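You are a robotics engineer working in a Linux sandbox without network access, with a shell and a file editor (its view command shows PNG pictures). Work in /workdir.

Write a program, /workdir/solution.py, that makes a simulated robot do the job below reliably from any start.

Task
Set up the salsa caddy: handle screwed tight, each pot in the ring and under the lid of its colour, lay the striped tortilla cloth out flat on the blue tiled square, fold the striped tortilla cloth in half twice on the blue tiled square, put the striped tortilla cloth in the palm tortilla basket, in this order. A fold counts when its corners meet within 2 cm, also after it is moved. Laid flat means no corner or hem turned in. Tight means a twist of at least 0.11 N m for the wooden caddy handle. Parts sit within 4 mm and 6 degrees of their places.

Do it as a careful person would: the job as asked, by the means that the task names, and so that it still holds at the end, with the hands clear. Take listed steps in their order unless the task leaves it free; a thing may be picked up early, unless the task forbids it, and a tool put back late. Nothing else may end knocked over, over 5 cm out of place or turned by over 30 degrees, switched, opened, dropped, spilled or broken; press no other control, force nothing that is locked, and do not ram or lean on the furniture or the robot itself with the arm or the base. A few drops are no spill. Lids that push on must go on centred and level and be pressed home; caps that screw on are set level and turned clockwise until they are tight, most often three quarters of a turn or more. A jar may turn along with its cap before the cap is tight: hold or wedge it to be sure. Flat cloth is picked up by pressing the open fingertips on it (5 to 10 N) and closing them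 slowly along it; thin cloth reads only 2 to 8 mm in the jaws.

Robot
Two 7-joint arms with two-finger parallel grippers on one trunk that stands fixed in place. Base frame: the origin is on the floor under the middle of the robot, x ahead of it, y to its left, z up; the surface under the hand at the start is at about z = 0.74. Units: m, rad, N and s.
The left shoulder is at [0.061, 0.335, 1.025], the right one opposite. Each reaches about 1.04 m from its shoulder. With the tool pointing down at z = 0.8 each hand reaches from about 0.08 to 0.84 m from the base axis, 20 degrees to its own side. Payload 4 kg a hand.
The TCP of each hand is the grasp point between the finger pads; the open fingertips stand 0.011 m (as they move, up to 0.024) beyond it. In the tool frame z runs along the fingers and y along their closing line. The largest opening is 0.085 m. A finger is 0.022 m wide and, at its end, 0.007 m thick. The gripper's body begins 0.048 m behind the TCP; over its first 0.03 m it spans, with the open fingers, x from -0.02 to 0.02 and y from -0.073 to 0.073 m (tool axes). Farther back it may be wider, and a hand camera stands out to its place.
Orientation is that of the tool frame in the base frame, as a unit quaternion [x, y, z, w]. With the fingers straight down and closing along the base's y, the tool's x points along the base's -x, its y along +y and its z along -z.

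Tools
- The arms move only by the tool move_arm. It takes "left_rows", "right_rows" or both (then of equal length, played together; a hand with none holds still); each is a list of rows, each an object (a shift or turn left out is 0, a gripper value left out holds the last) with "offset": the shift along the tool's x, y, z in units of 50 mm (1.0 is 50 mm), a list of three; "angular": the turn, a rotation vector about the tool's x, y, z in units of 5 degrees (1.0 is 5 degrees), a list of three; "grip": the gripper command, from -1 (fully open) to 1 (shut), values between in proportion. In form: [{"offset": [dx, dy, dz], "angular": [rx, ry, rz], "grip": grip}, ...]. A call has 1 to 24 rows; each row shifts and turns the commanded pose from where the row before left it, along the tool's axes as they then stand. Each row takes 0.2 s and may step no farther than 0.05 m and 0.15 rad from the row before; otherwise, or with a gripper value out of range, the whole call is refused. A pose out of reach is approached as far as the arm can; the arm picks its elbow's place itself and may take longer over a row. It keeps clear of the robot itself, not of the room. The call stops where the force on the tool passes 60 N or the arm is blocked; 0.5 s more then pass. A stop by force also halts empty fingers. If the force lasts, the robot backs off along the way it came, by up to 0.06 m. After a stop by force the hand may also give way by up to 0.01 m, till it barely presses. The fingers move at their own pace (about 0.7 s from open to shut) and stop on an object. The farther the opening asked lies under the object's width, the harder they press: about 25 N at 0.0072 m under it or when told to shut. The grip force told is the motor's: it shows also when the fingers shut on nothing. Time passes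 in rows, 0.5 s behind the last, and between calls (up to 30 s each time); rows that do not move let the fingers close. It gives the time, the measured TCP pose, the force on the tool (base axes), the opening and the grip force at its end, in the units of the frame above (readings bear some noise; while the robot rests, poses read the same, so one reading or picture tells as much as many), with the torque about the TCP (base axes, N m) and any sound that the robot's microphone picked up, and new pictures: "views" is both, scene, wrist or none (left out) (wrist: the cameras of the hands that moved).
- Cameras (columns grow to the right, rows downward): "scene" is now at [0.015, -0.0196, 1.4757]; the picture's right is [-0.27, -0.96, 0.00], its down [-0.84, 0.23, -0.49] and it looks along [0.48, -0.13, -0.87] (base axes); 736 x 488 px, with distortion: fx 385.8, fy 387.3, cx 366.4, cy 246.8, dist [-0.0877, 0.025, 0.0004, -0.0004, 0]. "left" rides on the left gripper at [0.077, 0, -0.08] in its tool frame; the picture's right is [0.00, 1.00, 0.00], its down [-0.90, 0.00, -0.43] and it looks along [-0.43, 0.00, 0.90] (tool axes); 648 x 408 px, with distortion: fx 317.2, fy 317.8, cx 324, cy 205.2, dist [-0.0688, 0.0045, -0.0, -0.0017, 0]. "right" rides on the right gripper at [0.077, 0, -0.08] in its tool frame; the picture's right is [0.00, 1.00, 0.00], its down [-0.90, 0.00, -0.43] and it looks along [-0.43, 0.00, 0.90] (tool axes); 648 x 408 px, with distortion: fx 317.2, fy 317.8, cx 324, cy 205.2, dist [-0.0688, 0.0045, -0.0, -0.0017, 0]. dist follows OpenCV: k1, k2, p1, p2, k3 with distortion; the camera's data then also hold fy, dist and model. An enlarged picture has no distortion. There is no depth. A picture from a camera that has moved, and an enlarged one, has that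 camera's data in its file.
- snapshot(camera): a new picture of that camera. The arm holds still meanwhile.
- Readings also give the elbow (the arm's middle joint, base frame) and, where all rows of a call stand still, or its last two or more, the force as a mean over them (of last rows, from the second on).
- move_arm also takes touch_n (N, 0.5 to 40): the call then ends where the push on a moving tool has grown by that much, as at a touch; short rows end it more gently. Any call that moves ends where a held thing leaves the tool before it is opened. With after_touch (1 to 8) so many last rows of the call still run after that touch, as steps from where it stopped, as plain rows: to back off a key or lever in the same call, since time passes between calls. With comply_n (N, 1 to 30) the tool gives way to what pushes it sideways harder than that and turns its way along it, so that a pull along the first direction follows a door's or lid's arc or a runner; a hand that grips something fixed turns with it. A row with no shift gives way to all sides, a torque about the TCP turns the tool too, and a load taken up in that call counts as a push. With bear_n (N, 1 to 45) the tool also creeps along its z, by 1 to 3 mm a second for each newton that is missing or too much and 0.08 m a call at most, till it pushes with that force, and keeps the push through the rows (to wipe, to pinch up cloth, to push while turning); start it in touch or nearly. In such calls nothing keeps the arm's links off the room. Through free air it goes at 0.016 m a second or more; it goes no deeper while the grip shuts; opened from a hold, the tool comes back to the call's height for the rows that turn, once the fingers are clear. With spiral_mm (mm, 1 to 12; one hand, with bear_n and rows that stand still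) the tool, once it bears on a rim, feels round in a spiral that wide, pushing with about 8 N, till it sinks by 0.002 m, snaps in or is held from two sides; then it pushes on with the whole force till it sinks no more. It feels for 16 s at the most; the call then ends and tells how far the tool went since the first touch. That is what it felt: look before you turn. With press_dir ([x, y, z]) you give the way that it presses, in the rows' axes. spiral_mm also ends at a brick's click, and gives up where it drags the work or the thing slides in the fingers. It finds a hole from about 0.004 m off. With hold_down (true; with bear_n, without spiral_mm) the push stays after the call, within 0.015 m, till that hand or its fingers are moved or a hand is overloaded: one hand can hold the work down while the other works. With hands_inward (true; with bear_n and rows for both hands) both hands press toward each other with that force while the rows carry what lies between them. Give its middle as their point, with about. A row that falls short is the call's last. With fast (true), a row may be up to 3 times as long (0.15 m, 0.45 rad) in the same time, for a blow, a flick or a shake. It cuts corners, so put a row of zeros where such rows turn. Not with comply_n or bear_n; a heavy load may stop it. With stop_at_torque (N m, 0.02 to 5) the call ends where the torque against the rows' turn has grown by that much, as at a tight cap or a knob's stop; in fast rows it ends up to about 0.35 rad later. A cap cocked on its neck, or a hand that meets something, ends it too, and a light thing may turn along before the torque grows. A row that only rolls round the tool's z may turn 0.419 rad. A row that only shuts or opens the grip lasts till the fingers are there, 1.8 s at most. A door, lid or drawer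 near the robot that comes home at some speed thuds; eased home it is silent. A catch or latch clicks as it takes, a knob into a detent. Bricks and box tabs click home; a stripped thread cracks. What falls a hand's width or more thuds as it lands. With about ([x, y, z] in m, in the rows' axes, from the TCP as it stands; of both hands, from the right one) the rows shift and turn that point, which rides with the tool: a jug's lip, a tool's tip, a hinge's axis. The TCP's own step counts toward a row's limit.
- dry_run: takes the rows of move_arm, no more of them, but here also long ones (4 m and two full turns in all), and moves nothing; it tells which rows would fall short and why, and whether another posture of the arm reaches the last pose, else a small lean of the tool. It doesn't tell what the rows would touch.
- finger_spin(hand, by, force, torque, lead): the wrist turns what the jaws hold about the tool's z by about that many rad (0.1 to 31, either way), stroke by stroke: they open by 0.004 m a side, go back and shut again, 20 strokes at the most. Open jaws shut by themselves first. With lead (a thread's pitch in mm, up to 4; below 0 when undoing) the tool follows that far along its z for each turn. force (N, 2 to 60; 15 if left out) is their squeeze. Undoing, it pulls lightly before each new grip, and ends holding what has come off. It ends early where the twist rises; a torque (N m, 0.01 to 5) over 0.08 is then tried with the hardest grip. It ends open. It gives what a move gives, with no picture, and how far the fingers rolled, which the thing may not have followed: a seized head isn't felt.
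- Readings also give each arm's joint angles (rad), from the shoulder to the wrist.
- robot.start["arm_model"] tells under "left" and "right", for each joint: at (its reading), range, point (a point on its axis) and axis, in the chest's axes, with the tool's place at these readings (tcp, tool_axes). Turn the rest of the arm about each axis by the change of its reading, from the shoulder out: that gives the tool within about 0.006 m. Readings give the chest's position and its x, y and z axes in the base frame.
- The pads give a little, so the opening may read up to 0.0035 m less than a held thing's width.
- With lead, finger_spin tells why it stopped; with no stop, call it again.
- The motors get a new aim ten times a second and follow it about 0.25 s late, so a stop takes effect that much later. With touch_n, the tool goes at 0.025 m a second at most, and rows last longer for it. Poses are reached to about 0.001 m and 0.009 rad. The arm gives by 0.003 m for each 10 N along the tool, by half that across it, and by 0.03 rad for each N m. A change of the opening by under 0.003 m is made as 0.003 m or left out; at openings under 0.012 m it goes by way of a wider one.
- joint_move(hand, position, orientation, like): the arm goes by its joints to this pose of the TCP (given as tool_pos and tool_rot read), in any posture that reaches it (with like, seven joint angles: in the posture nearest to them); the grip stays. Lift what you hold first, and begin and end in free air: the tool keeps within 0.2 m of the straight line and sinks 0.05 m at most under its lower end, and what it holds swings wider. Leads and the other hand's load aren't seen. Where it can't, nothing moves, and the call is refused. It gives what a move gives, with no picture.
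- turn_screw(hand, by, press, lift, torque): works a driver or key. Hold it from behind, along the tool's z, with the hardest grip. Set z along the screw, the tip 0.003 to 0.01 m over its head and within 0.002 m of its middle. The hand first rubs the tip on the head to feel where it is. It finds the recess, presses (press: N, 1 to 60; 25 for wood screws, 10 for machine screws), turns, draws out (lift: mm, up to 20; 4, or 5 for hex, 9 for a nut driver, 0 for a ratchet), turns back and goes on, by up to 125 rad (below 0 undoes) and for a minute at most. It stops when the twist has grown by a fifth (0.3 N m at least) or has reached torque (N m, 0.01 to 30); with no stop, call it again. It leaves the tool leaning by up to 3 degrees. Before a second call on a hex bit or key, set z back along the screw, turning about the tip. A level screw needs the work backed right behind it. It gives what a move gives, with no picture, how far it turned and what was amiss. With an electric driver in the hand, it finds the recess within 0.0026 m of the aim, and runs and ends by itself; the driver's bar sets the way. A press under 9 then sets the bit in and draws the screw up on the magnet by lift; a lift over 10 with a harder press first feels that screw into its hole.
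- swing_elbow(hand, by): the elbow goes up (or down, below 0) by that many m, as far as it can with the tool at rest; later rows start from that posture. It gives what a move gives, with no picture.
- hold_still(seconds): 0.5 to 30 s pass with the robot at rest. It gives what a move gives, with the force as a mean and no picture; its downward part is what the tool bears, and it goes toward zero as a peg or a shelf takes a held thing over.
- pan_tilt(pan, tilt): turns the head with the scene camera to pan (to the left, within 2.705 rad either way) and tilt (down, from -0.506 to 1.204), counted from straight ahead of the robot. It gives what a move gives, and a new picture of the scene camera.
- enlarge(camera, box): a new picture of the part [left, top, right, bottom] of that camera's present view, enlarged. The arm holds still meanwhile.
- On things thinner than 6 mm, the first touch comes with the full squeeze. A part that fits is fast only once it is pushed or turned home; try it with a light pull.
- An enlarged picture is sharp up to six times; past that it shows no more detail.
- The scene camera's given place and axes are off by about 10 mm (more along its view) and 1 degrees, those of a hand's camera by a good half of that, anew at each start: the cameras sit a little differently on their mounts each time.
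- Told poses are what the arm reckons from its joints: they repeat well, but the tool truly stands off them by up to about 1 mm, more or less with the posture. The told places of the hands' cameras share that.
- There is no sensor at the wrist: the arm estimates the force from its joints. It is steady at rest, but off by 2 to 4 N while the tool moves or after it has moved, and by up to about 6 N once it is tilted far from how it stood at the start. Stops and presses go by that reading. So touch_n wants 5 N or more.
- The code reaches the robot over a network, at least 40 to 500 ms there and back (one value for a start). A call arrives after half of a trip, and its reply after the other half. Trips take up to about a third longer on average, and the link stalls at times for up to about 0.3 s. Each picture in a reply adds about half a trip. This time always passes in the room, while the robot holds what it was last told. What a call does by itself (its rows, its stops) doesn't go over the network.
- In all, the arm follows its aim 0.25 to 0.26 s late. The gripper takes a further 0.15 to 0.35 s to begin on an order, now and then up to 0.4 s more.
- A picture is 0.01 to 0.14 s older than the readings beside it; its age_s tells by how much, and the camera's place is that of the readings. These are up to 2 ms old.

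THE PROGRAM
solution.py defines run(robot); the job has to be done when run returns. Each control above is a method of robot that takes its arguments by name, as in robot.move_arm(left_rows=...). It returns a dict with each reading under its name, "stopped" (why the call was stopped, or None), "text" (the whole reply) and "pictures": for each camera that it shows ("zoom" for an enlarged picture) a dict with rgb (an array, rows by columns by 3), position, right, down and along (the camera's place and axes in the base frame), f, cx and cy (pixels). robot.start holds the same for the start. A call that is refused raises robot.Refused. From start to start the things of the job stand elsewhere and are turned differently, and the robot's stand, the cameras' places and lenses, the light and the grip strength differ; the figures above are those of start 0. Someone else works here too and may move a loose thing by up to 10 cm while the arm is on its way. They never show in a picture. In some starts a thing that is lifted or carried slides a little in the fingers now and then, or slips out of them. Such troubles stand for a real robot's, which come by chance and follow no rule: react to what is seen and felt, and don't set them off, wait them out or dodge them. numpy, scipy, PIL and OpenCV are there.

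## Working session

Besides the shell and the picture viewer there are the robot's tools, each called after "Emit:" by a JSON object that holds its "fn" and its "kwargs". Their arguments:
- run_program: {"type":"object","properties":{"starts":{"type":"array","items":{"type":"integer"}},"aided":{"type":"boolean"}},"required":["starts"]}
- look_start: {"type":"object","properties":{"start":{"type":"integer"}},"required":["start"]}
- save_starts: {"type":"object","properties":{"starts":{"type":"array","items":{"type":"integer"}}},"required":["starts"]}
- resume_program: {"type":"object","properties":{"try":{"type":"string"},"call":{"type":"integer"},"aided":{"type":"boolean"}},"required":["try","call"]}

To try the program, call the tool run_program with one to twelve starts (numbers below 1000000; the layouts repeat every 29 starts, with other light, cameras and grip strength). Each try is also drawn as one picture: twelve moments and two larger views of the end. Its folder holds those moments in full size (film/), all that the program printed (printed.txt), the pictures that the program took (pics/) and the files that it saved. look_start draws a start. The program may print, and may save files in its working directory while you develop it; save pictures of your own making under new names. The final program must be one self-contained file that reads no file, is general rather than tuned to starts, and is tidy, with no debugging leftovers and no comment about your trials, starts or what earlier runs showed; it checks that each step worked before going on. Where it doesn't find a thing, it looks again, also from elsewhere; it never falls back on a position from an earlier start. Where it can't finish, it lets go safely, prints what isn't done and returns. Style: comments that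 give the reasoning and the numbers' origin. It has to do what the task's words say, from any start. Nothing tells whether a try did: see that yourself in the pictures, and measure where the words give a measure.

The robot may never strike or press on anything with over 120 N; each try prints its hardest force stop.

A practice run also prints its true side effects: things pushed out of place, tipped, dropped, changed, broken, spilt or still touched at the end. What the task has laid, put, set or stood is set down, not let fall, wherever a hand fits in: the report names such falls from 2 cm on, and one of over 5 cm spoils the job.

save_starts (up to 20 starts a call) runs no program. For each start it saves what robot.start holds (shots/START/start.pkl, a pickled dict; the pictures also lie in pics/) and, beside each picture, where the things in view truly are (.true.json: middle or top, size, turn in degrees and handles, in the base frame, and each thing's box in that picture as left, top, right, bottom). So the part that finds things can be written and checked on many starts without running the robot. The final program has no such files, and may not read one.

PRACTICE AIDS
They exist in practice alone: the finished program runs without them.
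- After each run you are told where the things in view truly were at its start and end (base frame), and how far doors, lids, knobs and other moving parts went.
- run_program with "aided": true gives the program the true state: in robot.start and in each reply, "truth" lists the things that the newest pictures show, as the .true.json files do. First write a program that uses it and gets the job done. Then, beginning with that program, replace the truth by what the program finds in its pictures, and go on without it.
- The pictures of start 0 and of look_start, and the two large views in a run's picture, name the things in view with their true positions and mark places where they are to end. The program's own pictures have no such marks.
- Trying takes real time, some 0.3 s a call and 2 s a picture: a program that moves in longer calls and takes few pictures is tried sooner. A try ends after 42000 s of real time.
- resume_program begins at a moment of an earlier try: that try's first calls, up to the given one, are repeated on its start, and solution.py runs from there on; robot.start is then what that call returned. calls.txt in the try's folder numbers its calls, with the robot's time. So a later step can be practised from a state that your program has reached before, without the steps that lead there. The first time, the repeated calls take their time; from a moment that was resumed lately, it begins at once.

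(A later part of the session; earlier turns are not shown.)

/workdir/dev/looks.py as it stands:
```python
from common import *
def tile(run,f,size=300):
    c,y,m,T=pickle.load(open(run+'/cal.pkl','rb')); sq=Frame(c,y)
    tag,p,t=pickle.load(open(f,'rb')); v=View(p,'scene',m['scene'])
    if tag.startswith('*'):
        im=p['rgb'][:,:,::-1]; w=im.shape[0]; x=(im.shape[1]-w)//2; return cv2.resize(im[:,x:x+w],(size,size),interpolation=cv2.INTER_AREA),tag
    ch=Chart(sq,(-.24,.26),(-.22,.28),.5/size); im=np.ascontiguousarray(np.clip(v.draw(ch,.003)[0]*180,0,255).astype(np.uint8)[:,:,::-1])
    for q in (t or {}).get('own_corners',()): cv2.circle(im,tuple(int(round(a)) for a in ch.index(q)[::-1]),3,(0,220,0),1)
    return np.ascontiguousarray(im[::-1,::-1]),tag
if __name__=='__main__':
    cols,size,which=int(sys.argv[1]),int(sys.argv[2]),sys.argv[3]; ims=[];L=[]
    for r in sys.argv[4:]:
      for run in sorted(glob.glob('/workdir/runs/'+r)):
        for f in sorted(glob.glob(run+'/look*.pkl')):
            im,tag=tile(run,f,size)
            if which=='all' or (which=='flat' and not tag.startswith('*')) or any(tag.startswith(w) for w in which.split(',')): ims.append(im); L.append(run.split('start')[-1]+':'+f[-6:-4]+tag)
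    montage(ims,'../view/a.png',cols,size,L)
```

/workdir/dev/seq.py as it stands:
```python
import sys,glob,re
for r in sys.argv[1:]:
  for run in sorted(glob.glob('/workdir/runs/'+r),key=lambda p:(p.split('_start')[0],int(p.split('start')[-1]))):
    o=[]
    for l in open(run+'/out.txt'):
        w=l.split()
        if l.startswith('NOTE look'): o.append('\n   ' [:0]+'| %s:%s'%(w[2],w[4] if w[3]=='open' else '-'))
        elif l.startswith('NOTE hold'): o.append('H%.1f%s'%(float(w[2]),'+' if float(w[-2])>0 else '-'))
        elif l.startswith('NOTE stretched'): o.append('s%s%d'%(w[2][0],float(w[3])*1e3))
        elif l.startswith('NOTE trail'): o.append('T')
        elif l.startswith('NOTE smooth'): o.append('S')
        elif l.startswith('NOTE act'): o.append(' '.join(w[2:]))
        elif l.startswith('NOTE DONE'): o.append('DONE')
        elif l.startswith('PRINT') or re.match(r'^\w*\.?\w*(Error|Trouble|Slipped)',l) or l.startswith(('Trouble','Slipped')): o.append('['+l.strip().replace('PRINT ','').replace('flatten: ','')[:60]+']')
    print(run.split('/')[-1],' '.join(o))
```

```bash
cd /workdir/dev; cat src/50_sheet.py; cat dbg.py full.py pe.py z7.py build.py
```

```text
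# ---------------------------------------------------------------- seeing the cloth

CLOTH = 0.295               # side of the cloth, measured as it lies flat
STRIPE_PITCH = CLOTH / 5
BASKET = 0.21               # outer side of the basket, whose corners are rounded by 0.03
BASKET_HEIGHT = 0.04
INSET = 0.032               # from a corner along the hem to a pinch: 2 cm of cloth stay beside the fingers


def fabric(rgb):
    """Masks of what has the cloth's colours, and of its magenta stripes alone. Ratios of the
    colours are used, since shadows leave them much as they are."""
    red, green, blue = np.log(np.moveaxis(cv2.GaussianBlur(rgb, (0, 0), 0.8), -1, 0) + 0.02)
    warmth, pink = red - blue, (red + blue) / 2 - green     # warmth: tiles under -0.2, cloth 0.15, wood 0.58
    striped = (pink > 0.08) & (warmth > 0.12) & (blue > green - 0.05) & (blue - green > 0.6 * pink - 0.15)
    return striped | ((warmth > -0.06) & (warmth < 0.35) & (np.abs(pink) < 0.1)), striped & (pink > 0.35)


def fabric_on_weave(rgb):
    """The same on a chart of the basket, which tints the cloth. The weave has far less blue than the
    cloth in any light; Otsu's threshold parts the two."""
    stripes = fabric(rgb)[1]
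    red, _, blue = np.moveaxis(cv2.GaussianBlur(rgb, (0, 0), 0.8), -1, 0)
    share = np.uint8(255 * blue / (red + blue + 0.01))
    least, _ = cv2.threshold(share[~grown(stripes, 2)], 0, 1, cv2.THRESH_OTSU)
    return grown(stripes, 1) | (share > least), stripes


def ramp(value, bad, good):
    """A mark that goes from 0 at `bad` to 1 at `good`."""
    return np.clip((value - bad) / (good - bad), 0, 1)


class Block:
    """Something that stands on the table: a box with rounded corners, or a cylinder.
    Of a hollow one only the wall is in the way."""

    def __init__(self, frame, width, radius, height, hollow=False):
        self.frame, self.radius, self.height, self.hollow = frame, radius, height, hollow
        self.straight = width / 2 - radius

    def outside(self, points):
        """How far points lie outside its outline; below 0 within."""
        past = np.abs(self.frame.local(points)) - self.straight
        return np.linalg.norm(np.maximum(past, 0), axis=-1) + np.minimum(past.max(axis=-1), 0) - self.radius

    def clearance(self, balls):
        """The least gap to any of the balls (x, y, z, radius)."""
        beside = np.abs(self.outside(balls)) if self.hollow else np.maximum(self.outside(balls), 0)
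        return np.min(np.hypot(beside, np.maximum(balls[:, 2] - TABLE - self.height, 0)) - balls[:, 3])

    def silhouette(self, view, chart, height):
        """1 where it covers a chart that is drawn at that height."""
        rim = self.frame.world(np.sign(OUTWARD) * self.straight + OUTWARD * self.radius)
        rays = np.concatenate([above(rim, 0.005), above(rim, self.height)]) - view.pos
        points = view.pos + rays * (TABLE + height - view.pos[2]) / rays[:, 2:]
        hull = cv2.convexHull(np.int32(chart.index(points)[:, ::-1] * 16))
        return cv2.fillConvexPoly(np.zeros(chart.xy.shape[:2], np.float32), hull, 1, shift=4)


def basket_at(frame):
    return Block(frame, BASKET, 0.03, BASKET_HEIGHT, hollow=True)


def find_basket(view, near):
    """The basket within 0.13 m of `near`: its opening, as a step up in yellow, is matched at every turn."""
    chart, small = (Chart(Frame(near), (-half, half), (-half, half), 0.002) for half in (0.289, 0.159))
    red, green, blue = np.log(np.moveaxis(cv2.GaussianBlur(view.draw(chart, BASKET_HEIGHT)[0], (0, 0), 1), -1, 0) + 0.01)
    yellow = np.clip(2 * green - red - blue, 0.12, 0.45)        # wood 0.1 to 0.25, the weave 0.3 and more
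    found = []
    for yaw in np.radians(np.arange(-44, 46, 2)):
        basket = basket_at(Frame(near, yaw))
        # The outer walls count for neither side, since they take on the colour of what they face.
        within, around = (area * (1 - cv2.GaussianBlur(area, (0, 0), 4)) for area in
                          (np.float32(basket.outside(small.xy) < -0.004), 1 - basket.silhouette(view, small, BASKET_HEIGHT)))
        _, best, _, place = cv2.minMaxLoc(cv2.matchTemplate(yellow, within / within.sum() - around / around.sum(), cv2.TM_CCORR))
        found.append((best, Frame(chart.point(place[::-1]) - small.origin, yaw)))
    contrast, frame = max(found, key=lambda entry: entry[0])
    note("basket", contrast, frame.centre, frame.yaw)
    return basket_at(frame) if contrast > 0.08 else None


def find_board(view, square):
    """The purple prep board right of the square, in a list that is empty if it is not seen."""
    chart = Chart(square, (-0.22, 0.1), (-0.5, -0.1), 0.002)
    rgb, seen = view.draw(chart, BOARD)
    red, green, blue = np.moveaxis(cv2.GaussianBlur(rgb, (0, 0), 1), -1, 0)
    purple = main_blob(opened(seen & (np.minimum(red, blue) > 1.07 * green), 6))
    return [Block(*bounding_box(chart.xy[purple]), 0, BOARD)] if purple.any() else []


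def find_stripes(view, chart, height):
    """Points of the largest cluster of the cloth's stripes. Nothing else in the room is magenta,
    whereas the floor beyond the table's edge has much the cloth's hue."""
    rgb, seen = view.draw(chart, height)
    stripes = opened(fabric(rgb)[1] & seen, 1)
    points = chart.xy[stripes & main_blob(grown(stripes, round(0.04 / chart.cell)), stripes)]
    return points if len(points) * chart.cell ** 2 > 3e-4 else None


class Tip:
    """A corner of the cloth's outline, with the directions of the two edges that leave it."""

    def __init__(self, sheet, index):
        self.index, self.point = index, sheet.along(index)
        self.edges = unit([sheet.along(index + 45 * way) - sheet.along(index + 6 * way) for way in (1, -1)])
        self.inward = unit(self.edges.sum(axis=0))
        self.angle = np.arccos(np.clip(self.edges[0] @ self.edges[1], -1, 1))
        # A true corner of the cloth is square, and has one stripe, which runs along one of its edges.
        # That stripe is 11 mm wide, and begins 18 mm from one hem and 30 mm from the opposite one.
        steps = np.arange(0.006, 0.056, 0.002)
        patch = self.point + steps[:, None, None] * self.edges[0] + steps[:, None] * self.edges[1]
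        stripes = sheet.chart.read(sheet.stripes, patch)
        band = (steps > 0.013) & (steps < 0.047)
        match = max(ndimage.maximum_filter1d(side[band], 5, axis=0).mean(axis=1).max() - 4 * side[~band].mean()
                    for side in (stripes, stripes.T))
        self.true = ramp(match, 0.4, 0.9) * ramp(abs(self.angle - np.pi / 2), 0.65, 0.25)


class Sheet:
    """The cloth as one view shows it on a chart. What the `hidden` blocks cover is left out,
    since the caddy's stone and its white pot have the cloth's hue."""

    def __init__(self, view, chart, hidden=(), height=0.003, masks=fabric):
        self.chart = chart
        rgb, seen = view.draw(chart, height)
        for block in hidden:
            seen &= block.silhouette(view, chart, height) == 0
        mask, stripes = masks(rgb)
        mask = main_blob(opened(closed(mask & seen, 1), round(0.004 / chart.cell)), stripes)
        self.mask = ndimage.binary_fill_holes(mask)
        self.stripes = stripes & self.mask
        if self.stripes.sum() * chart.cell ** 2 < 2e-4:
            raise Trouble("the cloth was not seen")
        self.open = self.mask.sum() * (chart.cell / CLOTH) ** 2     # the share of it that lies open
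        self.centre = chart.xy[self.mask].mean(axis=0)
        self.depth = ndimage.distance_transform_edt(self.mask) * chart.cell
        edge = ndimage.gaussian_filter1d(chart.point(outline(self.mask)), 1.5, axis=0, mode="wrap")
        length = np.concatenate([[0], np.cumsum(np.linalg.norm(np.diff(edge, axis=0), axis=1))])
        self.edge = np.stack([np.interp(np.arange(0, length[-1], 0.001), length, values) for values in edge.T], axis=1)

    def along(self, millimetres):
        """Points of the outline, which runs anticlockwise."""
        return self.edge[millimetres % len(self.edge)]

    def tips(self):
        ahead, behind = (np.roll(self.edge, shift, axis=0) - self.edge for shift in (-25, 25))
        angle = np.angle((behind @ [1, 1j]) / (ahead @ [1, 1j])) % (2 * np.pi)
        sharpest = (angle == ndimage.minimum_filter1d(angle, 45, mode="wrap")) & (angle < 2.65)
        return [Tip(self, index) for index in np.flatnonzero(sharpest)]

    def hem(self):
        """How much each point of the outline looks like a hem: stripes run along a hem or square
        to it, while a chance fold cuts them at any angle. Angles times four make the two alike."""
        down, across = np.gradient(cv2.GaussianBlur(np.float32(self.stripes), (0, 0), 1.5))
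        slope = (down + 1j * across) * np.exp(1j * self.chart.frame.yaw) * (self.depth > 0.006)
        grain, weight = (ndimage.gaussian_filter(layer, 0.015 / self.chart.cell)
                         for layer in (slope ** 4, np.abs(slope) ** 4))
        grain /= weight + 1e-7
        tangent = unit(np.roll(self.edge, -12, axis=0) - np.roll(self.edge, 12, axis=0)) @ [1, 1j]
        rows, cols = np.round(self.chart.index(self.edge)).astype(int).T
        return np.real(grain[rows, cols] / tangent ** 4)

    def corners(self):
        """Where straight lines fitted to four sides meet: far left, near left, near right, far right."""
        frame, size = bounding_box(self.edge, self.chart.frame.yaw)
        local = frame.local(self.edge)
        side = np.argmin(np.hstack([size / 2 - local, size / 2 + local]), axis=1)
        lines = []
        for number in range(4):
            dx, dy, x, y = cv2.fitLine(np.float32(self.edge[side == number] * 1000), cv2.DIST_L1, 0, 0.01, 0.001)[:, 0]
            lines.append(np.cross([x / 1000, y / 1000, 1], [dx, dy, 0]))
        meets = np.cross(lines, np.roll(lines, -1, axis=0))
        return meets[:, :2] / (meets[:, 2:] + 1e-9)

    @property
    def sides(self):
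        """Lengths of the left, near, right and far side."""
        return np.linalg.norm(self.corners - np.roll(self.corners, -1, axis=0), axis=1)

    def ends(self):
        """The points of the outline that lie nearest to the corners."""
        return self.edge[np.linalg.norm(self.corners[:, None] - self.edge, axis=-1).argmin(axis=1)]

    @property
    def blunt(self):
        """How far the outline stays short of each corner: 0.004 at a whole one, more at one turned in."""
        return np.linalg.norm(self.corners - self.ends, axis=1)

    @property
    def straight(self):
        """How well the stripes keep to straight lines at their true spacing: 0.94 if they do, less
        by 0.08 if they stray by 4 mm."""
        across = toward(np.radians(np.arange(0, 180, 0.5)))
        return np.abs(np.exp(2j * np.pi / STRIPE_PITCH * self.chart.xy[self.stripes] @ across).mean(axis=0)).max()

    def pinch_place(self, tip, along, inset):
        """The place nearest to a tip at which jaws that close across `along` stand well within the
        outline. A hem that gets into the jaws is squeezed into a lasting curl."""
        near, inset = tip.point, inset + 0.006 * (1 - tip.true)
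        cells = self.chart.xy[self.mask & (np.linalg.norm(self.chart.xy - near, axis=-1) < 0.075)]
        margins = Frame((0, 0), heading(along)).world([(x, y) for x in (-0.011, 0.011) for y in (-0.03, 0.03)]
                                                      + [(-inset, 0), (inset, 0)])
        outside = (1 - self.chart.read(self.mask, cells[:, None] + margins)).sum(axis=1)
        return cells[np.argmin(np.linalg.norm(cells - near, axis=1) + 0.02 * outside)]

    def handholds(self, inset):
        """Pairs of places to hang the cloth up by, each with a mark and the direction in which the
        rest of the cloth lies. Best is a whole hem with its two corners. Hung by part of a hem, the
        cloth comes down with the next hem in the open, and two corners are neighbours two times in three."""
        for first, second in itertools.permutations(self.tips, 2):
            length = (second.index - first.index) % len(self.edge)
            chord = dist(first.point, second.point)
            if not 0.115 < chord < 1.1 * CLOTH:
                continue
            hem = ramp(np.roll(self.hem, -first.index)[12:length - 12].mean(), 0.0, 0.75)
            hem *= ramp(chord * 1000 / length, 0.8, 0.94)
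            mark = max(hem, 0.3) * min(chord / CLOTH, 1) + 0.25 * (first.true + second.true)
            along = second.point - first.point
            if hem > 0.3 or first.index < second.index:
                places = [self.pinch_place(tip, along, inset) for tip in (first, second)]
                yield mark, places, toward(heading(along) + np.pi / 2) if hem > 0.3 else unit(self.centre - np.mean(places, axis=0))


# ---- debug wrapper (development only)
import time as _time, pickle as _pickle, builtins as _b, traceback as _tb
np.set_printoptions(precision=4,suppress=True,linewidth=200)
TRUTH={}; REAL=5000
def log(*a):
    with open('out.txt','a') as f: _b.print(*a,file=f)
_call=Rig.call
_n=[0]; _t0=_time.time()
def _note(r,name,args):
    for x in r.get('truth') or []: TRUTH[x['name']]=x
    with open('log.pkl','ab') as f:
        _pickle.dump((_n[0],name,{k:v for k,v in r.items() if k!='pictures'}),f)
def _dcall(self,control,**k):
    if _time.time()-_t0>REAL: raise TimeoutError()
    try: r=_call(self,control,**k)
    except Trouble as e:
        log('   REFUSED',control,e); raise
    _n[0]+=1
    _note(r,control,k)
    if 'left_tool_pos' in r and control not in('snapshot','enlarge'):
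        hs=[h for h in HANDS if h+'_rows' in k or k.get('hand')==h]
        extra=[l for l in r['text'].split('\n') if not l.startswith(('left_','right_','chest','head','clock','truth','stopped','left joints allow','right joints allow'))]
        opts={a:b for a,b in k.items() if not a.endswith('_rows') and a not in('position','orientation','like')}
        log(f"  #{_n[0]} {control} t={r['clock']} real={_time.time()-_t0:.0f}",opts or '',*[f"{h[0]}[{len(k.get(h+'_rows',()))}] p={r[h+'_tool_pos']} F={r[h+'_ft_force']} Mz={r[h+'_moment'][2]} o={r[h+'_opening']} g={r[h+'_finger_force']} q7={r[h+'_joint angles'][6]} e={r[h+'_elbow']}" for h in hs],r['stopped'] or '',extra or '')
    else: log(f"  #{_n[0]} {control}",k.get('camera',''))
    return r
Rig.call=_dcall
_init=Rig.__init__
def _dinit(self,robot):
    _init(self,robot); _note(robot.start,'start',{})
Rig.__init__=_dinit
def keep(name,obj): _pickle.dump(obj,open(name+'.pkl','wb'))
NAME={'red pot':'red salsa pot','green pot':'green salsa pot','white pot':'white cream pot','red lid':'red pot lid','green lid':'green pot lid','white lid':'white pot lid','brown handle':'wooden caddy handle'}
HALF={'pot':.021,'lid':.015,'handle':.062}
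def perr(p):
    t=TRUTH.get(NAME.get(str(p)))
    s=f"{p} s{p.support:.2f} t{np.degrees(p.tilt):.0f}"
    return s+(f"/{t['tilt']} e{((p.at(HALF[p.kind])-t['centre'])*1e3).round(1)}" if t else f" {p.foot}")
def note(tag,*a):
    log('NOTE',tag,*[perr(x) if isinstance(x,Part) and tag!='seat' else (round(float(x),4) if isinstance(x,(float,np.floating)) else x) for x in a])
def print(*a): log('PRINT',*a)
_lay=Layout.__init__
def _dlay(self,*a):
    _lay(self,*a); t=TRUTH.get('stone caddy base')
    log('NOTE layout stud',((self.stud-t['centre'])[:2]*1e3).round(1) if t else self.stud,' | '.join(perr(t) if t.kind!='ring' else '%.2f'%t.support for t in self.tops.values()),'H %.2f'%self.handle.support,'loose',*['%s%s%.2f'%(p.colour[0],p.kind[0],p.support) for p in self.loose.values()])
Layout.__init__=_dlay
ROUNDS=13; _k=[0]; PEEK=False
def own(): return np.array(TRUTH['striped tortilla cloth']['own_corners'])
def keep_look(view):
    _k[0]+=1; keep('look%02d'%_k[0],('' if view.camera=='scene' else '*',view.picture,TRUTH.get('striped tortilla cloth')))
def note_sheet(job,s):
    t=TRUTH.get('striped tortilla cloth')
    log('NOTE look',_k[0],'open %.2f str %.2f sides %s blunt %s'%(s.open,s.straight,(s.sides*1e3).round(),(s.blunt*1e3).round()) if s else None,*((t['lies_open'],(np.c_[job.square.local(own()),own()[:,2]-TABLE]*1000).round().astype(int).tolist()) if t else ()))
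def peek(rig):
    if PEEK:
        rig.snap('left'); log('PEEK',((own()-TRUTH['blue tiled square'].get('top',TRUTH['blue tiled square'].get('centre')))*1000).round().astype(int).tolist())
def hanging(pair): pass
_run=run; _fw=find_workplace
def find_workplace(rig):
    sq=_fw(rig); keep('cal',(sq.centre,sq.yaw,rig.mounts,TRUTH)); return sq
_cj=ClothJob.__init__
def _dcj(self,*a):
    log('NOTE act CADDY@%d'%self_clock(a[0]))
    for n in ['stone caddy base',*NAME.values()]:
        if n in TRUTH: log('CEND',n,TRUTH[n]['centre'],TRUTH[n]['tilt'],TRUTH[n]['foot_top_z'])
    _cj(self,*a)
def self_clock(rig): return rig.state['clock']
ClothJob.__init__=_dcj
class Enough(Exception): pass
_lk=ClothJob.look; LIMIT=90
def _dlk(self):
    if _k[0]>=LIMIT: raise Enough()
    return _lk(self)
ClothJob.look=_dlk; ROUNDS=30
def run(robot):
    try: _run(robot); log('NOTE DONE')
    except Exception: log(_tb.format_exc())
    if TRUTH: o=own(); log('NOTE act END %.0f'%(1e3*np.linalg.norm(o[:,None]-o,axis=2).max()))
PEEK=True; REAL=6000
def run(robot):
    rig=Rig(robot)
    try:
        sq=persist(find_workplace,rig); keep('cal',(sq.centre,sq.yaw,rig.mounts,TRUTH))
        c=ClothJob(rig,sq,np.array(TRUTH['stone caddy base']['centre'][:2]))
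        c.do(); log('NOTE DONE')
    except Exception: log(_tb.format_exc())
    o=own(); log('END',TRUTH['striped tortilla cloth'],np.linalg.norm(o[:,None]-o,axis=2).max())
import glob,sys
def source(extra=()):
    return ''.join(open(f).read() for f in sorted(glob.glob('/workdir/dev/src/*.py'))).rstrip('\n')+'\n'+''.join('\n'+open(f).read() for f in extra)
if __name__=='__main__':
    open('/workdir/dev/sol.py','w').write(source())
    open('/workdir/solution.py','w').write(source(sys.argv[1:]))
    compile(open('/workdir/solution.py').read(),'solution.py','exec')
```

```bash
cd /workdir/dev; sed -n '/^def press/,/^def check_hold/p' src_066/55_grip.py; sed -n '/# ---- folding/,/def go_through/p' src_066/60_cloth.py; grep -n "^LAY\|^FOLD" src_066/60_cloth.py; cat ed.py; cat bv.py pb.py
```

```text
def press(rig, hands, force=7):
    """Bear on the table with the fingertips; the push takes a second or two to build up."""
    for _ in range(5):
        rig.move(Leg(dict.fromkeys(hands), rows=4), bear_n=force)
        if min(rig.force(hand)[2] for hand in hands) > force - 2:
            return


def level_with(rig, poses):
    """The poses, at the height at which the hands now bear on the table."""
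    return {hand: (np.append(pos[:2], rig.pos(hand)[2]), rot) for hand, (pos, rot) in poses.items()}


def pinch(rig, goals, force=7):
    """Press on the cloth and close slowly along it, while the hands slide to their goals.
    Returns whether every hand has got some of it."""
    hands = list(goals)
    press(rig, hands, force)
    goals = level_with(rig, goals)
    for _ in range(3):
        width = max(rig.opening(hand) for hand in hands)
        try:
            rig.move(Leg(goals, opening=(width, 0), rows=width / 0.0041 + 0.1), Leg(dict.fromkeys(hands), rows=2),
                     bear_n=force)
            break
        except Slipped:     # a heap that gives way between the fingers is reported so too
            pass
    note("pinch", [rig.opening(hand) for hand in hands], [rig.state[hand + "_finger_force"] for hand in hands])
    return min(rig.opening(hand) for hand in hands) > HELD


def check_hold(rig, hands):
    # ---- folding

    def carry_doubled(self, start, frame, path, shift=(0, 0)):
        """Pinch the cloth at a station, let it hang from there, and lay it down about the frame's middle."""
        route = stations(frame, start[3], path)
        pair = Pair(self.rig, self.blocks, [start, route[0], altered(route[-1], height=0.05)])
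        pair.come_down()
        caught = pair.pinch(start + [*shift, 0, 0, 0, 0], 8)
        peek(self.rig)
        if caught:
            pair.lift(route[0][4], route[0])
            peek(self.rig)
            pair.glide(route[1:], 0.1)
            check_hold(self.rig, HANDS)
            pair.let_go(0.022)
        else:
            pair.slide(pair.place, opening=(0.004, PINCH), rows=6)
            pair.leave()

    def fold_first(self, sheet):
        """A pinch holds the cloth doubled, so a hem that is carried over comes down turned in.
        Instead the cloth is pinched on the line of the fold: its halves then hang side by side,
        and are laid down together."""
        far, near = sheet.corners[[0, 3]].mean(axis=0), sheet.corners[[1, 2]].mean(axis=0)
        inset = 0.02 * unit(near - far)
        self.carry_doubled(station(far + inset, near - inset), Frame(self.spot.centre, self.spot.yaw - np.pi / 2), LAY_HALF)

    def fold_second(self, sheet):
        """The left side is the open one, where both layers must be well in the pinch."""
        left, right = sheet.corners[[0, 1]].mean(axis=0), sheet.corners[[2, 3]].mean(axis=0)
        across = unit(right - left)
        self.carry_doubled(station(left + 0.026 * across, right - 0.016 * across), self.spot, LAY_HALF)

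    def put_away(self, sheet):
        """Take the packet by its last fold. The inner fingers stay in place while the outer ones
        push the fold up against them, so that the layers don't slide on each other."""
        self.look_at_basket()
        left, _, _, right = sheet.corners
        across = unit(left - right)
        start = station(left - 0.022 * across, right + 0.018 * across)
        start[:2] -= 0.003 * toward(start[2])
        self.carry_doubled(start, self.basket.frame, LAY_IN_BASKET, -0.017 * toward(start[2]))

    def do(self):
        """The three steps. A missed pinch leaves the cloth as it was, and is tried again."""
        try:
            sheet = self.flatten()
            for folds, step in enumerate((self.fold_first, self.fold_second, self.put_away)):
                if not self.lies_with(sheet, folds):
                    raise Trouble(f"the corners do not meet after fold {folds}")
                for _ in range(3):
                    step(sheet)
                    sheet = self.look()
                    note_sheet(self, sheet)
                    if not self.lies_with(sheet, folds):
                        break
            if not self.lies_in_basket():
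                raise Trouble("the cloth is not seen folded in the basket")
        except Trouble:
            self.recover()
            raise


6:LAY_WHOLE = [(-0.18, 0.258), (-0.09, 0.218), (0.058, 0.055), (0.088, 0.025), (0.076, 0.004)]
7:LAY_HALF = [(-0.17, 0.175), (-0.16, 0.14), (-0.03, 0.1), (0.05, 0.017), (0.06, 0.008)]
9:LAY_IN_BASKET = [(-0.115, 0.2), (-0.115, 0.145), (-0.025, 0.095), (0.057, 0.022), (0.066, 0.013)]
def sub(f,a,b,n=1):
    p='/workdir/dev/'+(f if '/' in f or not f[0].isdigit() else 'src/'+f); s=open(p).read()
    assert s.count(a)>=1,('missing',f,a[:60])
    assert n!=1 or s.count(a)==1,('many',f,a[:60])
    open(p,'w').write(s.replace(a,b))
def between(f,a,b,new):
    p='/workdir/dev/'+(f if '/' in f or not f[0].isdigit() else 'src/'+f); s=open(p).read()
    i=s.index(a); j=s.index(b,i+1) if b else len(s)
    open(p,'w').write(s[:i]+new+s[j:])
from looks import *
ims=[];L=[]
for a in sys.argv[1:]:
    r,s,k=a.split(':'); run=f'/workdir/runs/{r}_start{s}'
    tag,p,t=pickle.load(open(f'{run}/look{int(k):02d}.pkl','rb')); c,y,m,T=pickle.load(open(run+'/cal.pkl','rb'))
    b=T['palm tortilla basket']; fr=Frame(b['centre'],np.radians((b['yaw']+45)%90-45))
    v=View(p,'left',m['left']); ch=Chart(fr,(-.14,.14),(-.14,.14),.0007)
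    im=np.ascontiguousarray(np.clip(v.draw(ch,.01)[0]*170,0,255).astype(np.uint8)[:,:,::-1])
    s=Sheet(v,Chart(fr,(-.105,.105),(-.105,.105),.001),(),.01,fabric_on_weave)
    cv2.polylines(im,[np.int32(ch.index(s.edge)[:,::-1])],True,(0,255,0),1)
    for q in t['own_corners']: cv2.circle(im,tuple(int(round(a)) for a in ch.index(q)[::-1]),2,(255,0,0),1)
    ims.append(np.ascontiguousarray(im[:400,:400][::-1,::-1])); L.append(a)
montage(ims,'../view/a.png',4,400,L)
import sys,glob,re,numpy as np
gap=lambda c:np.linalg.norm(c[:,None,:2]-c[:,:2],axis=2).max()
for g in sys.argv[1:]:
  for run in sorted(glob.glob('/workdir/runs/'+g)):
    prev=None;pin=None
    try: L=open(run+'/out.txt').read().split('\n')
    except: continue
    for l in L:
        if l.startswith(('NOTE lifted')): pin=[round(x*1e3,1) for x in eval(re.search(r'\[.*?\]',l).group(0))]
        if l.startswith('NOTE pinch'): pp=l[11:]
        if l.startswith('NOTE basket'): b=l.split()[3:]
        if l.startswith('NOTE look'):
            m=re.search(r'([\d.]+) (\[\[.*\]\])',l)
            if not m: continue
            c=np.array(eval(m.group(2)))
            if prev is not None and prev[:,1].mean()<200 and c[:,1].mean()>220 and gap(prev)<45 and c[:,0].mean()<40:
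                o=np.argsort(prev[:,2]); f=lambda c:' '.join('(%d,%d,%d)'%(*(p[:2]-c[o[0],:2]),p[2]) for p in c[o])
                print(run[14:],'look',l.split()[2],'%3d -> %3d'%(gap(prev),gap(c)),pin,pp,'\n     ',ps,f(prev),'->',f(c))
            prev=c; ps=re.search(r'sides.*?blunt \[.*?\]',l); ps=re.sub(r'[. ]+',' ',ps.group(0)) if ps else ''
```

```bash
cd /workdir/dev; python3 seq.py '104*' | cut -c1-600; grep -n "out of reach" ../runs/104_start203/out.txt | head -8 | cut -c1-900; grep -c "out of reach" ../runs/104_start201/out.txt
```

```text
104_start198 [mount_handle: the green pot was not seen] [mount_handle: the green pot was not seen] [mount_handle: the green pot was not seen] [mount_handle: the green pot was not seen] [Not done: handle, red pot, green pot, white pot, red lid, gr] DONE END 162
104_start199 CADDY@630 | 1:- | 2:0.31 H0.7- sT206 | 3:0.91 H1.5+ | 4:0.98 S4:14 | 5:0.99 fold_first | 6:0.50 fold_second | 7:0.26 put_awayx | 8:0.26 put_away | 9:0.26 [cloth: the cloth is not seen folded in the basket] | 10:0.05 | 11:0.39 H1.0- sT140 | 12:0.74 H1.4+ sT213 | 13:0.98 S1:21 | 14:0.98 H1.5+ | 15:0.98 fold_first | 16:0.50 fold_second | 17:0.28 [cloth: the corners do not meet after a fold] | 18:0.28 H0.6+ [a pinch got no cloth] | 19:0.26 H0.6+ sT86 | 20:0.25 H0.4+ H0.4- sT153 | 21:0.28 H0.9+ sF230 | 22:0.33 H0.5- | 23:0.44 H1.1+ sT206 [TimeoutError] END 401
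104_start200 CADDY@659 | 1:- | 2:0.28 H0.4+ H0.4+ H0.4- sF230 | 3:0.43 H0.8+ sF230 | 4:0.93 S2:21 | 5:0.96 S0:15 | 6:0.97 S1:15 | 7:0.98 fold_first | 8:0.50 [cloth: the corners do not meet after a fold] | 9:0.50 H1.5- | 10:0.44 H1.1- | 11:0.47 H1.2- | 12:0.96 S2:23x S4:14 | 13:0.98 fold_first | 14:0.50 fold_second | 15:0.26 put_awayx | 16:0.26 put_away | 17:0.25 DONE END 33
104_start201 CADDY@588 | 1:- | 2:0.38 H0.6- sT137 | 3:0.70 H1.4+ sF230 | 4:0.95 S1:18 | 5:0.97 S4:14x S4:14 | 6:0.98 fold_first | 7:0.50 fold_second | 8:0.27 [cloth: the corners do not meet after a fold] | 9:0.27 H1.0- sT80 | 10:0.49 H1.3+ | 11:0.43 H1.4- | 12:0.45 H1.3- | 13:0.47 H1.0- | 14:0.49 H1.4+ sF226 | 15:0.83 S2:59x S0:55 [a pose was out of reach] | 16:0.83 S2:59x S3:17x S4:14 | 17:0.83 S2:46x S3:16x H1.4+ H1.3- sT168 | 18:0.90 S3:40x S1:34 | 19:0.91 S3:42x S4:14 | 20:0.93 S3:35x H1.4+ H1.3+ [a pose was out of reach] | 21:0.93 S3:35x S1:19 | 22:0.93 S3:37x S4:14x S4:14 | 23:0.88 S3:32
104_start202 [place: the white lid is not seen in its place] CADDY@735 | 1:0.05 | 2:0.27 H0.5+ H0.5+ H0.4- sT138 | 3:0.37 H1.0+ sT210 | 4:0.73 H1.5- sT212 | 5:0.95 S3:39 | 6:0.98 fold_first | 7:0.50 fold_second | 8:0.26 put_away | 9:0.25 DONE END 51
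104_start203 [place: stopped in row 9 (right hand): the held thing left th] CADDY@637 | 1:- | 2:0.28 H0.3- sT202 | 3:0.57 H1.0+ sT206 | 4:0.76 H1.1+ sT206 | 5:0.84 S1:57 | 6:0.90 S0:29 | 7:0.96 S4:14 | 8:0.96 fold_first | 9:0.48 fold_second | 10:0.26 [cloth: the corners do not meet after a fold] | 11:0.26 H0.9- sT86 | 12:0.33 H1.0+ sT165 | 13:0.42 H0.6+ sT148 | 14:0.47 H0.6+ sT178 | 15:0.48 H0.9+ sT195 | 16:0.45 H0.8+ H0.7- sT189 | 17:0.61 H1.1+ sT187 | 18:0.90 H1.1- | 19:0.78 S0:76 | 20:0.86 S2:50 [a pose was out of reach] [cloth: a pose was out of reach] [do: a pose was out of reach] [cloth:
104_start204 [place: the green lid is no longer where it was seen] CADDY@666 | 1:0.02 | 2:0.29 H0.6- sT108 | 3:0.45 H1.1+ sF229 | 4:0.76 H1.1- | 5:0.91 H1.4+ | 6:0.97 H1.4+ | 7:0.98 H1.5+ | 8:0.98 H1.4+ | 9:0.98 H1.4+ | 10:0.94 S0:42x S2:28 | 11:0.94 S0:38 | 12:0.94 S3:14 | 13:0.97 S1:15 | 14:0.98 S4:14 | 15:0.98 fold_first | 16:0.51 fold_second | 17:0.26 [cloth: the cloth slipped out of the fingers] | 18:0.20 H0.3+ sT85 | 19:0.33 H0.8- sF230 | 20:0.39 H1.0- | 21:0.40 H1.1- | 22:0.42 H1.2- | 23:0.38 H0.9- [TimeoutError] END 321
104_start205 CADDY@551 | 1:- | 2:0.27 H0.3+ sT171 | 3:0.69 H1.2- sT211 | 4:0.95 S3:20 | 5:0.96 S2:24 | 6:0.97 S0:16 | 7:0.98 S4:14 | 8:0.99 fold_first | 9:0.49 [cloth: the corners do not meet after a fold] | 10:0.49 H1.2- | 11:0.97 S2:21 | 12:0.98 S0:14 | 13:0.98 fold_first | 14:0.50 fold_second | 15:0.26 put_away | 16:0.29 [cloth: the cloth is not seen folded in the basket] | 17:0.07 | 18:0.37 H0.6- sT115 | 19:0.57 H0.8+ sT187 | 20:0.78 S0:71x S3:35 | 21:0.83 H1.1+ sF227 | 22:0.95 S2:31 | 23:0.97 S1:15 | 24:0.97 H1.5+ | 25:0.98 S1:17 | 26:0.99 H1.6+ | 27:0.99 S1:16 | 28:0.99 S2:16x H1.4+ | 29
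104_start206 [mount_handle: the red lid was not seen] [place: the white lid did not go into its seat] CADDY@774 | 1:- | 2:0.33 H0.7- sF230 | 3:0.41 H0.8+ sT174 | 4:0.82 S1:74 | 5:0.88 S2:23 | 6:0.90 S0:27 | 7:0.93 S4:14 | 8:0.95 H1.5+ | 9:0.97 H1.5+ | 10:0.98 S1:23 | 11:0.99 S2:14 | 12:0.99 H1.5+ | 13:1.00 S0:15 | 14:1.00 S1:15 | 15:1.00 H1.5+ | 16:0.99 S1:14 | 17:1.00 H1.4+ | 18:0.97 S2:19 | 19:0.98 S4:14 | 20:1.00 fold_first | 21:0.51 fold_second | 22:0.27 [cloth: the corners do not meet after a fold] | 23:0.27 H0.8- sT93 | 24:0.51 H1.4+ | 25:0.41 H1.2- | 26:0.44 H0.8+ sT189 | 27:0.83 S3:56 
104_start207 CADDY@597 | 1:- | 2:0.32 H0.6+ sT180 | 3:0.57 H1.1- sT178 | 4:0.87 S2:41x S1:36 | 5:0.95 S2:24x S3:22 | 6:0.98 S4:14 | 7:0.99 fold_first | 8:0.50 fold_second | 9:0.31 [cloth: the corners do not meet after a fold] | 10:0.31 H0.5- sT177 | 11:0.41 H0.7+ sF231 | 12:0.41 H0.8- sT179 | 13:0.86 S0:51 | 14:0.91 S2:33x S1:24 | 15:0.96 S2:24 | 16:0.96 S3:16 | 17:0.98 fold_first | 18:0.48 [cloth: the corners do not meet after a fold] | 19:0.48 H1.4- | 20:0.94 S2:28x S1:16 | 21:0.96 S2:22x S4:14 | 22:0.99 fold_first | 23:0.50 [cloth: the corners do not meet after a fold] | 24:0.50 H1.3- | 25:
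104_start217 [place: the white lid did not go into its seat] [place: the red lid did not go into its seat] CADDY@870 | 1:0.02 | 2:0.26 H0.3+ sT159 | 3:0.44 H0.8- sT103 | 4:0.63 H1.4+ | 5:0.97 S1:26 | 6:0.97 S2:20 | 7:0.98 S0:17 | 8:0.99 S4:14 | 9:0.94 H1.4+ | 10:0.98 S0:15 | 11:0.99 S4:14 | 12:0.99 fold_first | 13:0.50 fold_second | 14:0.26 put_away | 15:0.27 [cloth: the cloth is not seen folded in the basket] | 16:0.08 | 17:0.21 H0.3+ H0.3+ H0.2+ H0.2- sT163 | 18:0.26 H0.3+ sT190 | 19:0.55 H1.1- sT186 | 20:0.79 S3:95 | 21:0.88 S0:54 | 22:0.86 S1:25 | 23:0.92 S2:15 | 24:0.97 S4:14 | 25:0.99 H1
104_start219 CADDY@601 | 1:- | 2:0.38 H0.5- sT112 | 3:0.56 H0.9+ sT138 | 4:0.81 H1.4+ | 5:0.98 S0:17 | 6:0.99 fold_first | 7:0.50 fold_second | 8:0.27 [cloth: the corners do not meet after a fold] | 9:0.27 H0.5+ sT83 | 10:0.30 H0.5- sF229 | 11:0.45 H1.4+ sF228 | 12:0.96 S1:23 | 13:0.98 fold_first | 14:0.50 fold_second | 15:0.26 put_away | 16:0.27 [cloth: the cloth is not seen folded in the basket] | 17:0.09 | 18:0.39 H0.9- sT113 | 19:0.84 H1.3+ sT214 | 20:0.97 S0:19 | 21:0.97 S3:15 | 22:0.98 S1:15 | 23:0.98 S2:14 | 24:0.99 fold_first | 25:0.51 fold_second | 26:0.26 put_away | 27:0.26 [cloth: t
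780:  #617 move_arm t=1394.8 real=5156  l[8] p=[0.2224, -0.2524, 0.8115] F=[-0.4, 2.5, 1.4] Mz=0.04 o=0.0404 g=0.1 q7=1.278 e=[0.327, 0.0401, 1.172] r[8] p=[0.5268, -0.2633, 0.8193] F=[2.3, 0.0, 0.3] Mz=-0.17 o=0.04 g=0.2 q7=0.037 e=[0.3009, -0.256, 1.3621]  ['left hand out of reach, approached as far as the arm can: row 2 (row 2: the arm would meet the other arm; short by 0.007 m and 0.0 rad)']
781:PRINT flatten: a pose was out of reach
783:  #619 move_arm t=1396.9 real=5159  l[3] p=[0.2224, -0.2522, 0.8161] F=[0.4, 1.4, 1.1] Mz=-0.01 o=0.0404 g=0.0 q7=1.279 e=[0.326, 0.0411, 1.1748] r[3] p=[0.5261, -0.2637, 0.8598] F=[-0.3, 0.8, -1.0] Mz=-0.12 o=0.04 g=0.0 q7=0.01 e=[0.276, -0.26, 1.379]  ['left hand out of reach, approached as far as the arm can: row 1 (row 1: the arm would meet the other arm; short by 0.039 m and 0.0 rad)']
784:PRINT cloth: a pose was out of reach
786:  #621 move_arm t=1399.2 real=5162  l[3] p=[0.2221, -0.2524, 0.8373] F=[0.4, 0.1, 0.3] Mz=0.13 o=0.0404 g=0.1 q7=1.295 e=[0.322, 0.043, 1.1869] r[3] p=[0.5263, -0.2631, 0.8867] F=[2.1, 0.0, -2.2] Mz=-0.02 o=0.04 g=0.0 q7=-0.007 e=[0.262, -0.263, 1.3883]  ['left hand out of reach, approached as far as the arm can: row 1 (row 1: the arm would meet the other arm; short by 0.021 m and 0.0 rad)']
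787:PRINT do: a pose was out of reach
788:  #622 move_arm t=1399.9 real=5163  l[3] p=[0.2222, -0.2523, 0.8453] F=[0.5, -0.2, 1.4] Mz=0.09 o=0.0404 g=0.1 q7=1.3 e=[0.3211, 0.044, 1.191] r[3] p=[0.5266, -0.2638, 0.9041] F=[1.3, 1.5, -0.4] Mz=-0.05 o=0.04 g=0.1 q7=-0.016 e=[0.2532, -0.266, 1.3929]  ['left hand out of reach, approached as far as the arm can: row 1 (row 1: the arm would meet the other arm; short by 0.026 m and 0.0 rad)']
789:PRINT cloth: a pose was out of reach
10
```

```bash
cd /workdir/dev; cat sp.py | head -40; python3 sp.py 3 '104*' | cut -c1-330 | head -40; python3 sp.py 3 '066*' | cut -c1-330 | head -20
```

```text
"""span and shear between pinch and hang for carry_doubled steps"""
import sys,glob,re,pickle,numpy as np
from scipy.spatial.transform import Rotation as R
gap=lambda c:np.linalg.norm(c[:,None,:2]-c[:,:2],axis=2).max()
kind=sys.argv[1]
def tip(r,h):
    M=R.from_quat(r[h+'_tool_rot']).as_matrix(); return np.array(r[h+'_tool_pos'])+0.02*M[:,2],M
for g in sys.argv[2:]:
  for run in sorted(glob.glob('/workdir/runs/'+g)):
    try: L=open(run+'/out.txt').read().split('\n')
    except: continue
    D={}
    try:
      with open(run+'/log.pkl','rb') as f:
        while 1:
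            n,name,r=pickle.load(f); D[n]=r
    except Exception: pass
    prev=None;b=None;last=None;l2=None
    for l in L:
        m=re.match(r'  #(\d+) move_arm',l)
        if m: l2,last=last,int(m.group(1))
        if l.startswith('NOTE pinch'): a=last;a0=l2
        if l.startswith('NOTE lifted'): b=last
        if l.startswith('NOTE look'):
            m=re.search(r'([\d.]+) (\[\[.*\]\])',l)
            if not m: continue
            c=np.array(eval(m.group(2))); o=float(m.group(1))
            if prev is not None and b:
                k='3' if prev[:,1].mean()<200 and c[:,1].mean()>220 and gap(prev)<45 and c[:,0].mean()<40 else '2' if .47<po<.54 and o<.33 and np.sort(np.linalg.norm(prev[:,None]-prev,axis=2).ravel())[7]<30 else '0'
                if k==kind:
                    (p0,_),(q0,_)=tip(D[a0],'left'),tip(D[a0],'right')
                    (p,Mp),(q,Mq)=tip(D[a],'left'),tip(D[a],'right'); (P,MP),(Q,MQ)=tip(D[b],'left'),tip(D[b],'right')
                    lean=lambda M,u:np.degrees(np.arcsin(M[:,2]@(u/np.linalg.norm(u))))
                    print(run[14:].replace('_start',':'),'%3d ->%3d'%(gap(prev),gap(c)),'span %.0f %+.1f %+.1f'%(1e3*np.linalg.norm(p0-q0),1e3*(np.linalg.norm(p-q)-np.linalg.norm(p0-q0)),1e3*(np.linalg.norm(P-Q)-np.linalg.norm(p0-q0))),'dz %+.1f %+.1f'%(1e3*(p-q)[2],1e3*(P-Q)[2]),'lean %+.0f %+.0f -> %+.0f %+.0f'%(lean(Mp,p-q),lean(Mq,p-q),lean(MP,P-Q),lean(MQ,P-Q)),'t %.1f'%(D[a]['clock']-D[a0]['clock']),'dx %.1f %.1f'%(1e3*np.linalg.norm((p-p0)[:2]),1e3*np.linalg.norm((q-q0)[:2])),*['%.1f/%.0f'%(1e3*D[i][h+'_opening'],D[i][h+'_finger_force']) for i in (a,b) for h in ('left','right')])
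            prev=c;po=o;b=None
104:199  10 -> 23 span 103 -0.9 +1.7 dz +1.4 +3.7 lean -16 +11 -> -16 +9 t 9.1 dx 16.4 20.1 4.0/8 4.4/6 3.2/6 3.2/3
104:200  10 -> 32 span 108 -1.2 +0.7 dz -1.9 -2.6 lean -11 +27 -> -18 +22 t 9.0 dx 14.9 17.6 3.5/41 3.2/10 3.2/40 3.2/8
104:202   7 -> 50 span 105 -1.8 -1.1 dz +1.7 +4.5 lean -16 +11 -> -17 +9 t 4.4 dx 16.3 17.5 3.7/27 2.8/27 3.2/27 2.8/27
104:205  11 -> 48 span 104 -1.8 +1.6 dz +1.8 +5.4 lean -15 +11 -> -17 +8 t 8.3 dx 19.7 18.7 3.7/3 4.1/3 2.0/22 3.7/3
104:217   9 -> 43 span 105 -2.1 -1.0 dz +1.9 +1.3 lean -15 +10 -> -15 +11 t 8.6 dx 16.1 18.7 5.3/4 4.0/5 2.0/25 3.5/5
104:219   7 -> 62 span 106 -0.4 -0.6 dz +2.4 +1.1 lean -16 +10 -> -14 +11 t 8.3 dx 15.2 17.6 8.0/17 2.7/31 1.7/31 2.3/31
104:219  15 -> 24 span 102 -1.8 +2.7 dz +1.3 +4.4 lean -15 +11 -> -17 +9 t 8.5 dx 17.5 14.5 3.6/5 6.3/7 3.6/4 2.7/31
066:100  13 ->  7 span 109 -0.7 +0.5 dz +0.9 +0.5 lean -12 +11 -> -11 +12 t 3.1 dx 14.4 14.8 4.8/10 2.3/45 4.4/9 2.3/45
066:90  13 ->  8 span 111 -1.7 -0.7 dz +0.9 -0.3 lean -12 +11 -> -11 +12 t 3.2 dx 15.3 17.9 3.6/28 2.5/41 3.2/29 2.5/41
066:91  27 -> 74 span 106 -2.8 +3.1 dz +2.3 +3.7 lean -16 +10 -> -16 +9 t 3.2 dx 17.4 18.1 3.6/3 4.3/6 1.9/24 4.0/5
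066:97  18 ->  5 span 104 +1.3 +3.9 dz +0.7 +1.2 lean -12 +11 -> -12 +10 t 3.9 dx 15.0 16.5 3.6/44 2.4/44 3.2/44 2.4/44
066:99  12 ->  5 span 104 +1.4 -1.5 dz +0.6 +2.5 lean -15 +11 -> -15 +10 t 3.4 dx 14.3 16.3 4.6/21 3.0/21 4.2/21 2.7/21
```

```bash
cd /workdir/dev; python3 pb.py '0[6-9]*' '10*' | cut -c1-260
```

```text
066_start100 look 9  13 ->   7 [4.4, 2.3] [0.0048, 0.0023] [10.1, 45.1] 
      sides [153 149 152 147 ] blunt [4 4 7 3 ] (0,0,1) (-11,-3,1) (-12,-1,2) (-13,-3,4) -> (0,0,6) (-4,-2,6) (-6,-4,7) (-6,-5,9)
066_start90 look 12  13 ->   8 [3.2, 2.5] [0.0036, 0.0025] [28.3, 41.4] 
      sides [151 150 155 148 ] blunt [6 4 5 5 ] (0,0,1) (-9,-4,4) (-13,-2,5) (-11,-4,6) -> (0,0,6) (-6,1,7) (-7,5,11) (-7,2,12)
066_start91 look 21  27 ->  74 [1.9, 4.0] [0.0036, 0.0043] [2.9, 6.4] 
      sides [155 156 153 143 ] blunt [ 3 10 5 4 ] (0,0,1) (-9,-5,1) (17,3,2) (0,-5,2) -> (0,0,6) (30,58,7) (36,59,6) (9,-10,27)
066_start97 look 12  18 ->   5 [3.2, 2.4] [0.0036, 0.0024] [44.0, 44.0] 
      sides [154 146 152 145 ] blunt [3 4 4 4 ] (0,0,1) (18,3,1) (5,-3,1) (6,-1,14) -> (0,0,8) (2,-1,6) (2,-1,7) (4,-4,21)
066_start99 look 9  12 ->   5 [4.2, 2.7] [0.0046, 0.003] [20.9, 20.8] 
      sides [153 146 153 144 ] blunt [2 3 5 4 ] (0,0,1) (-5,2,2) (-10,8,2) (-7,7,5) -> (0,0,6) (-1,2,7) (-4,3,8) (-3,-1,9)
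078_start132 look 4   7 ->   7 [3.2, 3.6] [0.0036, 0.0036] [19.8, 14.4] 
      sides [151 149 153 147 ] blunt [4 2 3 5 ] (0,0,1) (-6,-4,1) (-6,2,1) (-4,-4,11) -> (0,0,6) (0,4,7) (-3,0,7) (3,-3,16)
079_start181 look 20  28 ->   4 [2.4, 2.4] [0.0024, 0.0024] [17.0, 37.9] 
      sides [153 146 154 143 ] blunt [2 4 6 2 ] (0,0,0) (-22,13,3) (-25,13,4) (-24,12,5) -> (0,0,6) (0,4,9) (-3,1,10) (-2,0,11)
085_start130 look 4  17 ->  73 [2.0, 2.4] [0.002, 0.0024] [24.7, 44.7] 
      sides [157 151 149 144 ] blunt [ 3 9 10 3 ] (0,0,1) (-10,-14,1) (-10,-7,1) (-4,-6,7) -> (0,0,6) (-9,-73,6) (-29,-58,6) (3,0,7)
091_start130 look 4  22 ->  39 [6.5, 8.2] [0.0082, 0.0085] [38.9, 23.4] 
      sides [154 152 153 142 ] blunt [ 6 11 8 4 ] (0,0,1) (22,2,1) (1,-6,7) (14,6,9) -> (0,0,6) (9,-8,6) (3,-6,15) (30,23,8)
092_start130 look 5   7 ->   9 [2.7, 2.4] [0.0027, 0.0082] [44.3, 21.2] 
      sides [152 151 153 141 ] blunt [2 4 7 4 ] (0,0,1) (-7,1,2) (-6,2,3) (-7,1,10) -> (0,0,6) (-2,7,6) (-1,1,9) (-2,-2,15)
093_start186 look 9  10 ->  28 [3.2, 3.8] [0.0032, 0.0045] [7.9, 10.5] 
      sides [153 152 148 140 ] blunt [3 9 4 3 ] (0,0,1) (-1,-7,1) (-8,-6,2) (-6,-2,8) -> (0,0,6) (-2,-5,6) (-4,-9,9) (0,-28,15)
093_start193 look 11   5 ->   9 [3.6, 1.9] [0.0041, 0.0036] [8.6, 6.7] 
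      sides [150 147 151 145 ] blunt [1 3 6 2 ] (0,0,1) (0,2,4) (-3,0,4) (-2,-3,4) -> (0,0,7) (0,1,10) (0,-5,10) (-2,-8,9)
093_start194 look 14  18 ->  44 [2.9, 1.9] [0.0029, 0.0019] [18.6, 15.7] 
      sides [156 152 149 142 ] blunt [2 8 3 2 ] (0,0,1) (16,6,3) (1,-4,9) (4,0,13) -> (0,0,6) (-3,-22,6) (6,6,12) (26,12,15)
093_start197 look 10   8 ->  23 [2.9, 2.9] [0.0048, 0.0029] [5.6, 19.2] 
      sides [154 145 148 144 ] blunt [4 4 4 5 ] (0,0,1) (3,-3,1) (-5,-3,8) (-2,0,8) -> (0,0,6) (0,-3,6) (0,-7,17) (13,12,9)
103_start130 look 5  10 ->  72 [2.0, 3.1] [0.0024, 0.0031] [13.2, 19.7] 
      sides [152 148 147 144 ] blunt [4 5 3 3 ] (0,0,1) (-7,2,2) (-8,-6,3) (-3,-1,9) -> (0,0,7) (-26,-58,25) (-22,-50,25) (3,8,11)
104_start199 look 9  10 ->  23 [3.2, 3.2] [0.004, 0.0044] [7.5, 5.8] 
      sides [154 153 143 143 ] blunt [10 3 6 4 ] (0,0,1) (-5,0,2) (-6,-8,3) (-2,-5,5) -> (0,0,6) (0,4,7) (-5,-19,11) (12,-8,10)
104_start200 look 17  10 ->  32 [3.2, 3.2] [0.0035, 0.0032] [40.6, 9.5] 
      sides [148 148 149 145 ] blunt [1 5 5 4 ] (0,0,1) (6,5,1) (-2,-1,2) (4,3,9) -> (0,0,15) (-1,-11,6) (-1,11,11) (18,15,11)
104_start202 look 9   7 ->  50 [3.2, 2.8] [0.0037, 0.0028] [26.7, 26.6] 
      sides [152 149 151 143 ] blunt [2 3 4 3 ] (0,0,1) (-7,1,2) (-5,-3,7) (-6,0,9) -> (0,0,18) (-45,12,6) (-47,4,8) (-50,5,8)
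104_start205 look 16  11 ->  48 [2.0, 3.7] [0.0037, 0.0041] [2.9, 2.9] 
      sides [150 147 152 143 ] blunt [2 3 5 6 ] (0,0,1) (7,6,1) (0,5,3) (11,3,15) -> (0,0,6) (3,4,6) (-1,5,7) (36,32,19)
104_start217 look 15   9 ->  43 [2.0, 3.5] [0.0053, 0.004] [4.4, 5.3] 
      sides [147 151 152 143 ] blunt [1 5 6 4 ] (0,0,1) (1,-4,8) (8,2,9) (0,1,11) -> (0,0,6) (6,-2,19) (36,25,6) (5,7,24)
104_start219 look 16   7 ->  62 [1.7, 2.3] [0.008, 0.0027] [17.0, 30.7] 
      sides [153 150 154 145 ] blunt [4 3 4 4 ] (0,0,1) (-7,3,2) (-2,5,3) (-5,3,3) -> (0,0,8) (-3,11,9) (43,45,6) (-2,9,10)
104_start219 look 27  15 ->  24 [3.6, 2.7] [0.0036, 0.0063] [4.7, 7.2] 
      sides [151 156 154 141 ] blunt [2 9 8 2 ] (0,0,1) (-3,-5,1) (-4,1,2) (9,4,2) -> (0,0,6) (0,-4,6) (-2,4,9) (19,12,6)
```

```bash
cd /workdir/dev; python3 bv.py 104:200:17 104:202:9 104:205:16 104:217:15 104:219:16 104:199:9 104:219:27 066:100:9 066:90:12 066:97:12 066:99:9 078:132:4
```

```text
(no output)
```

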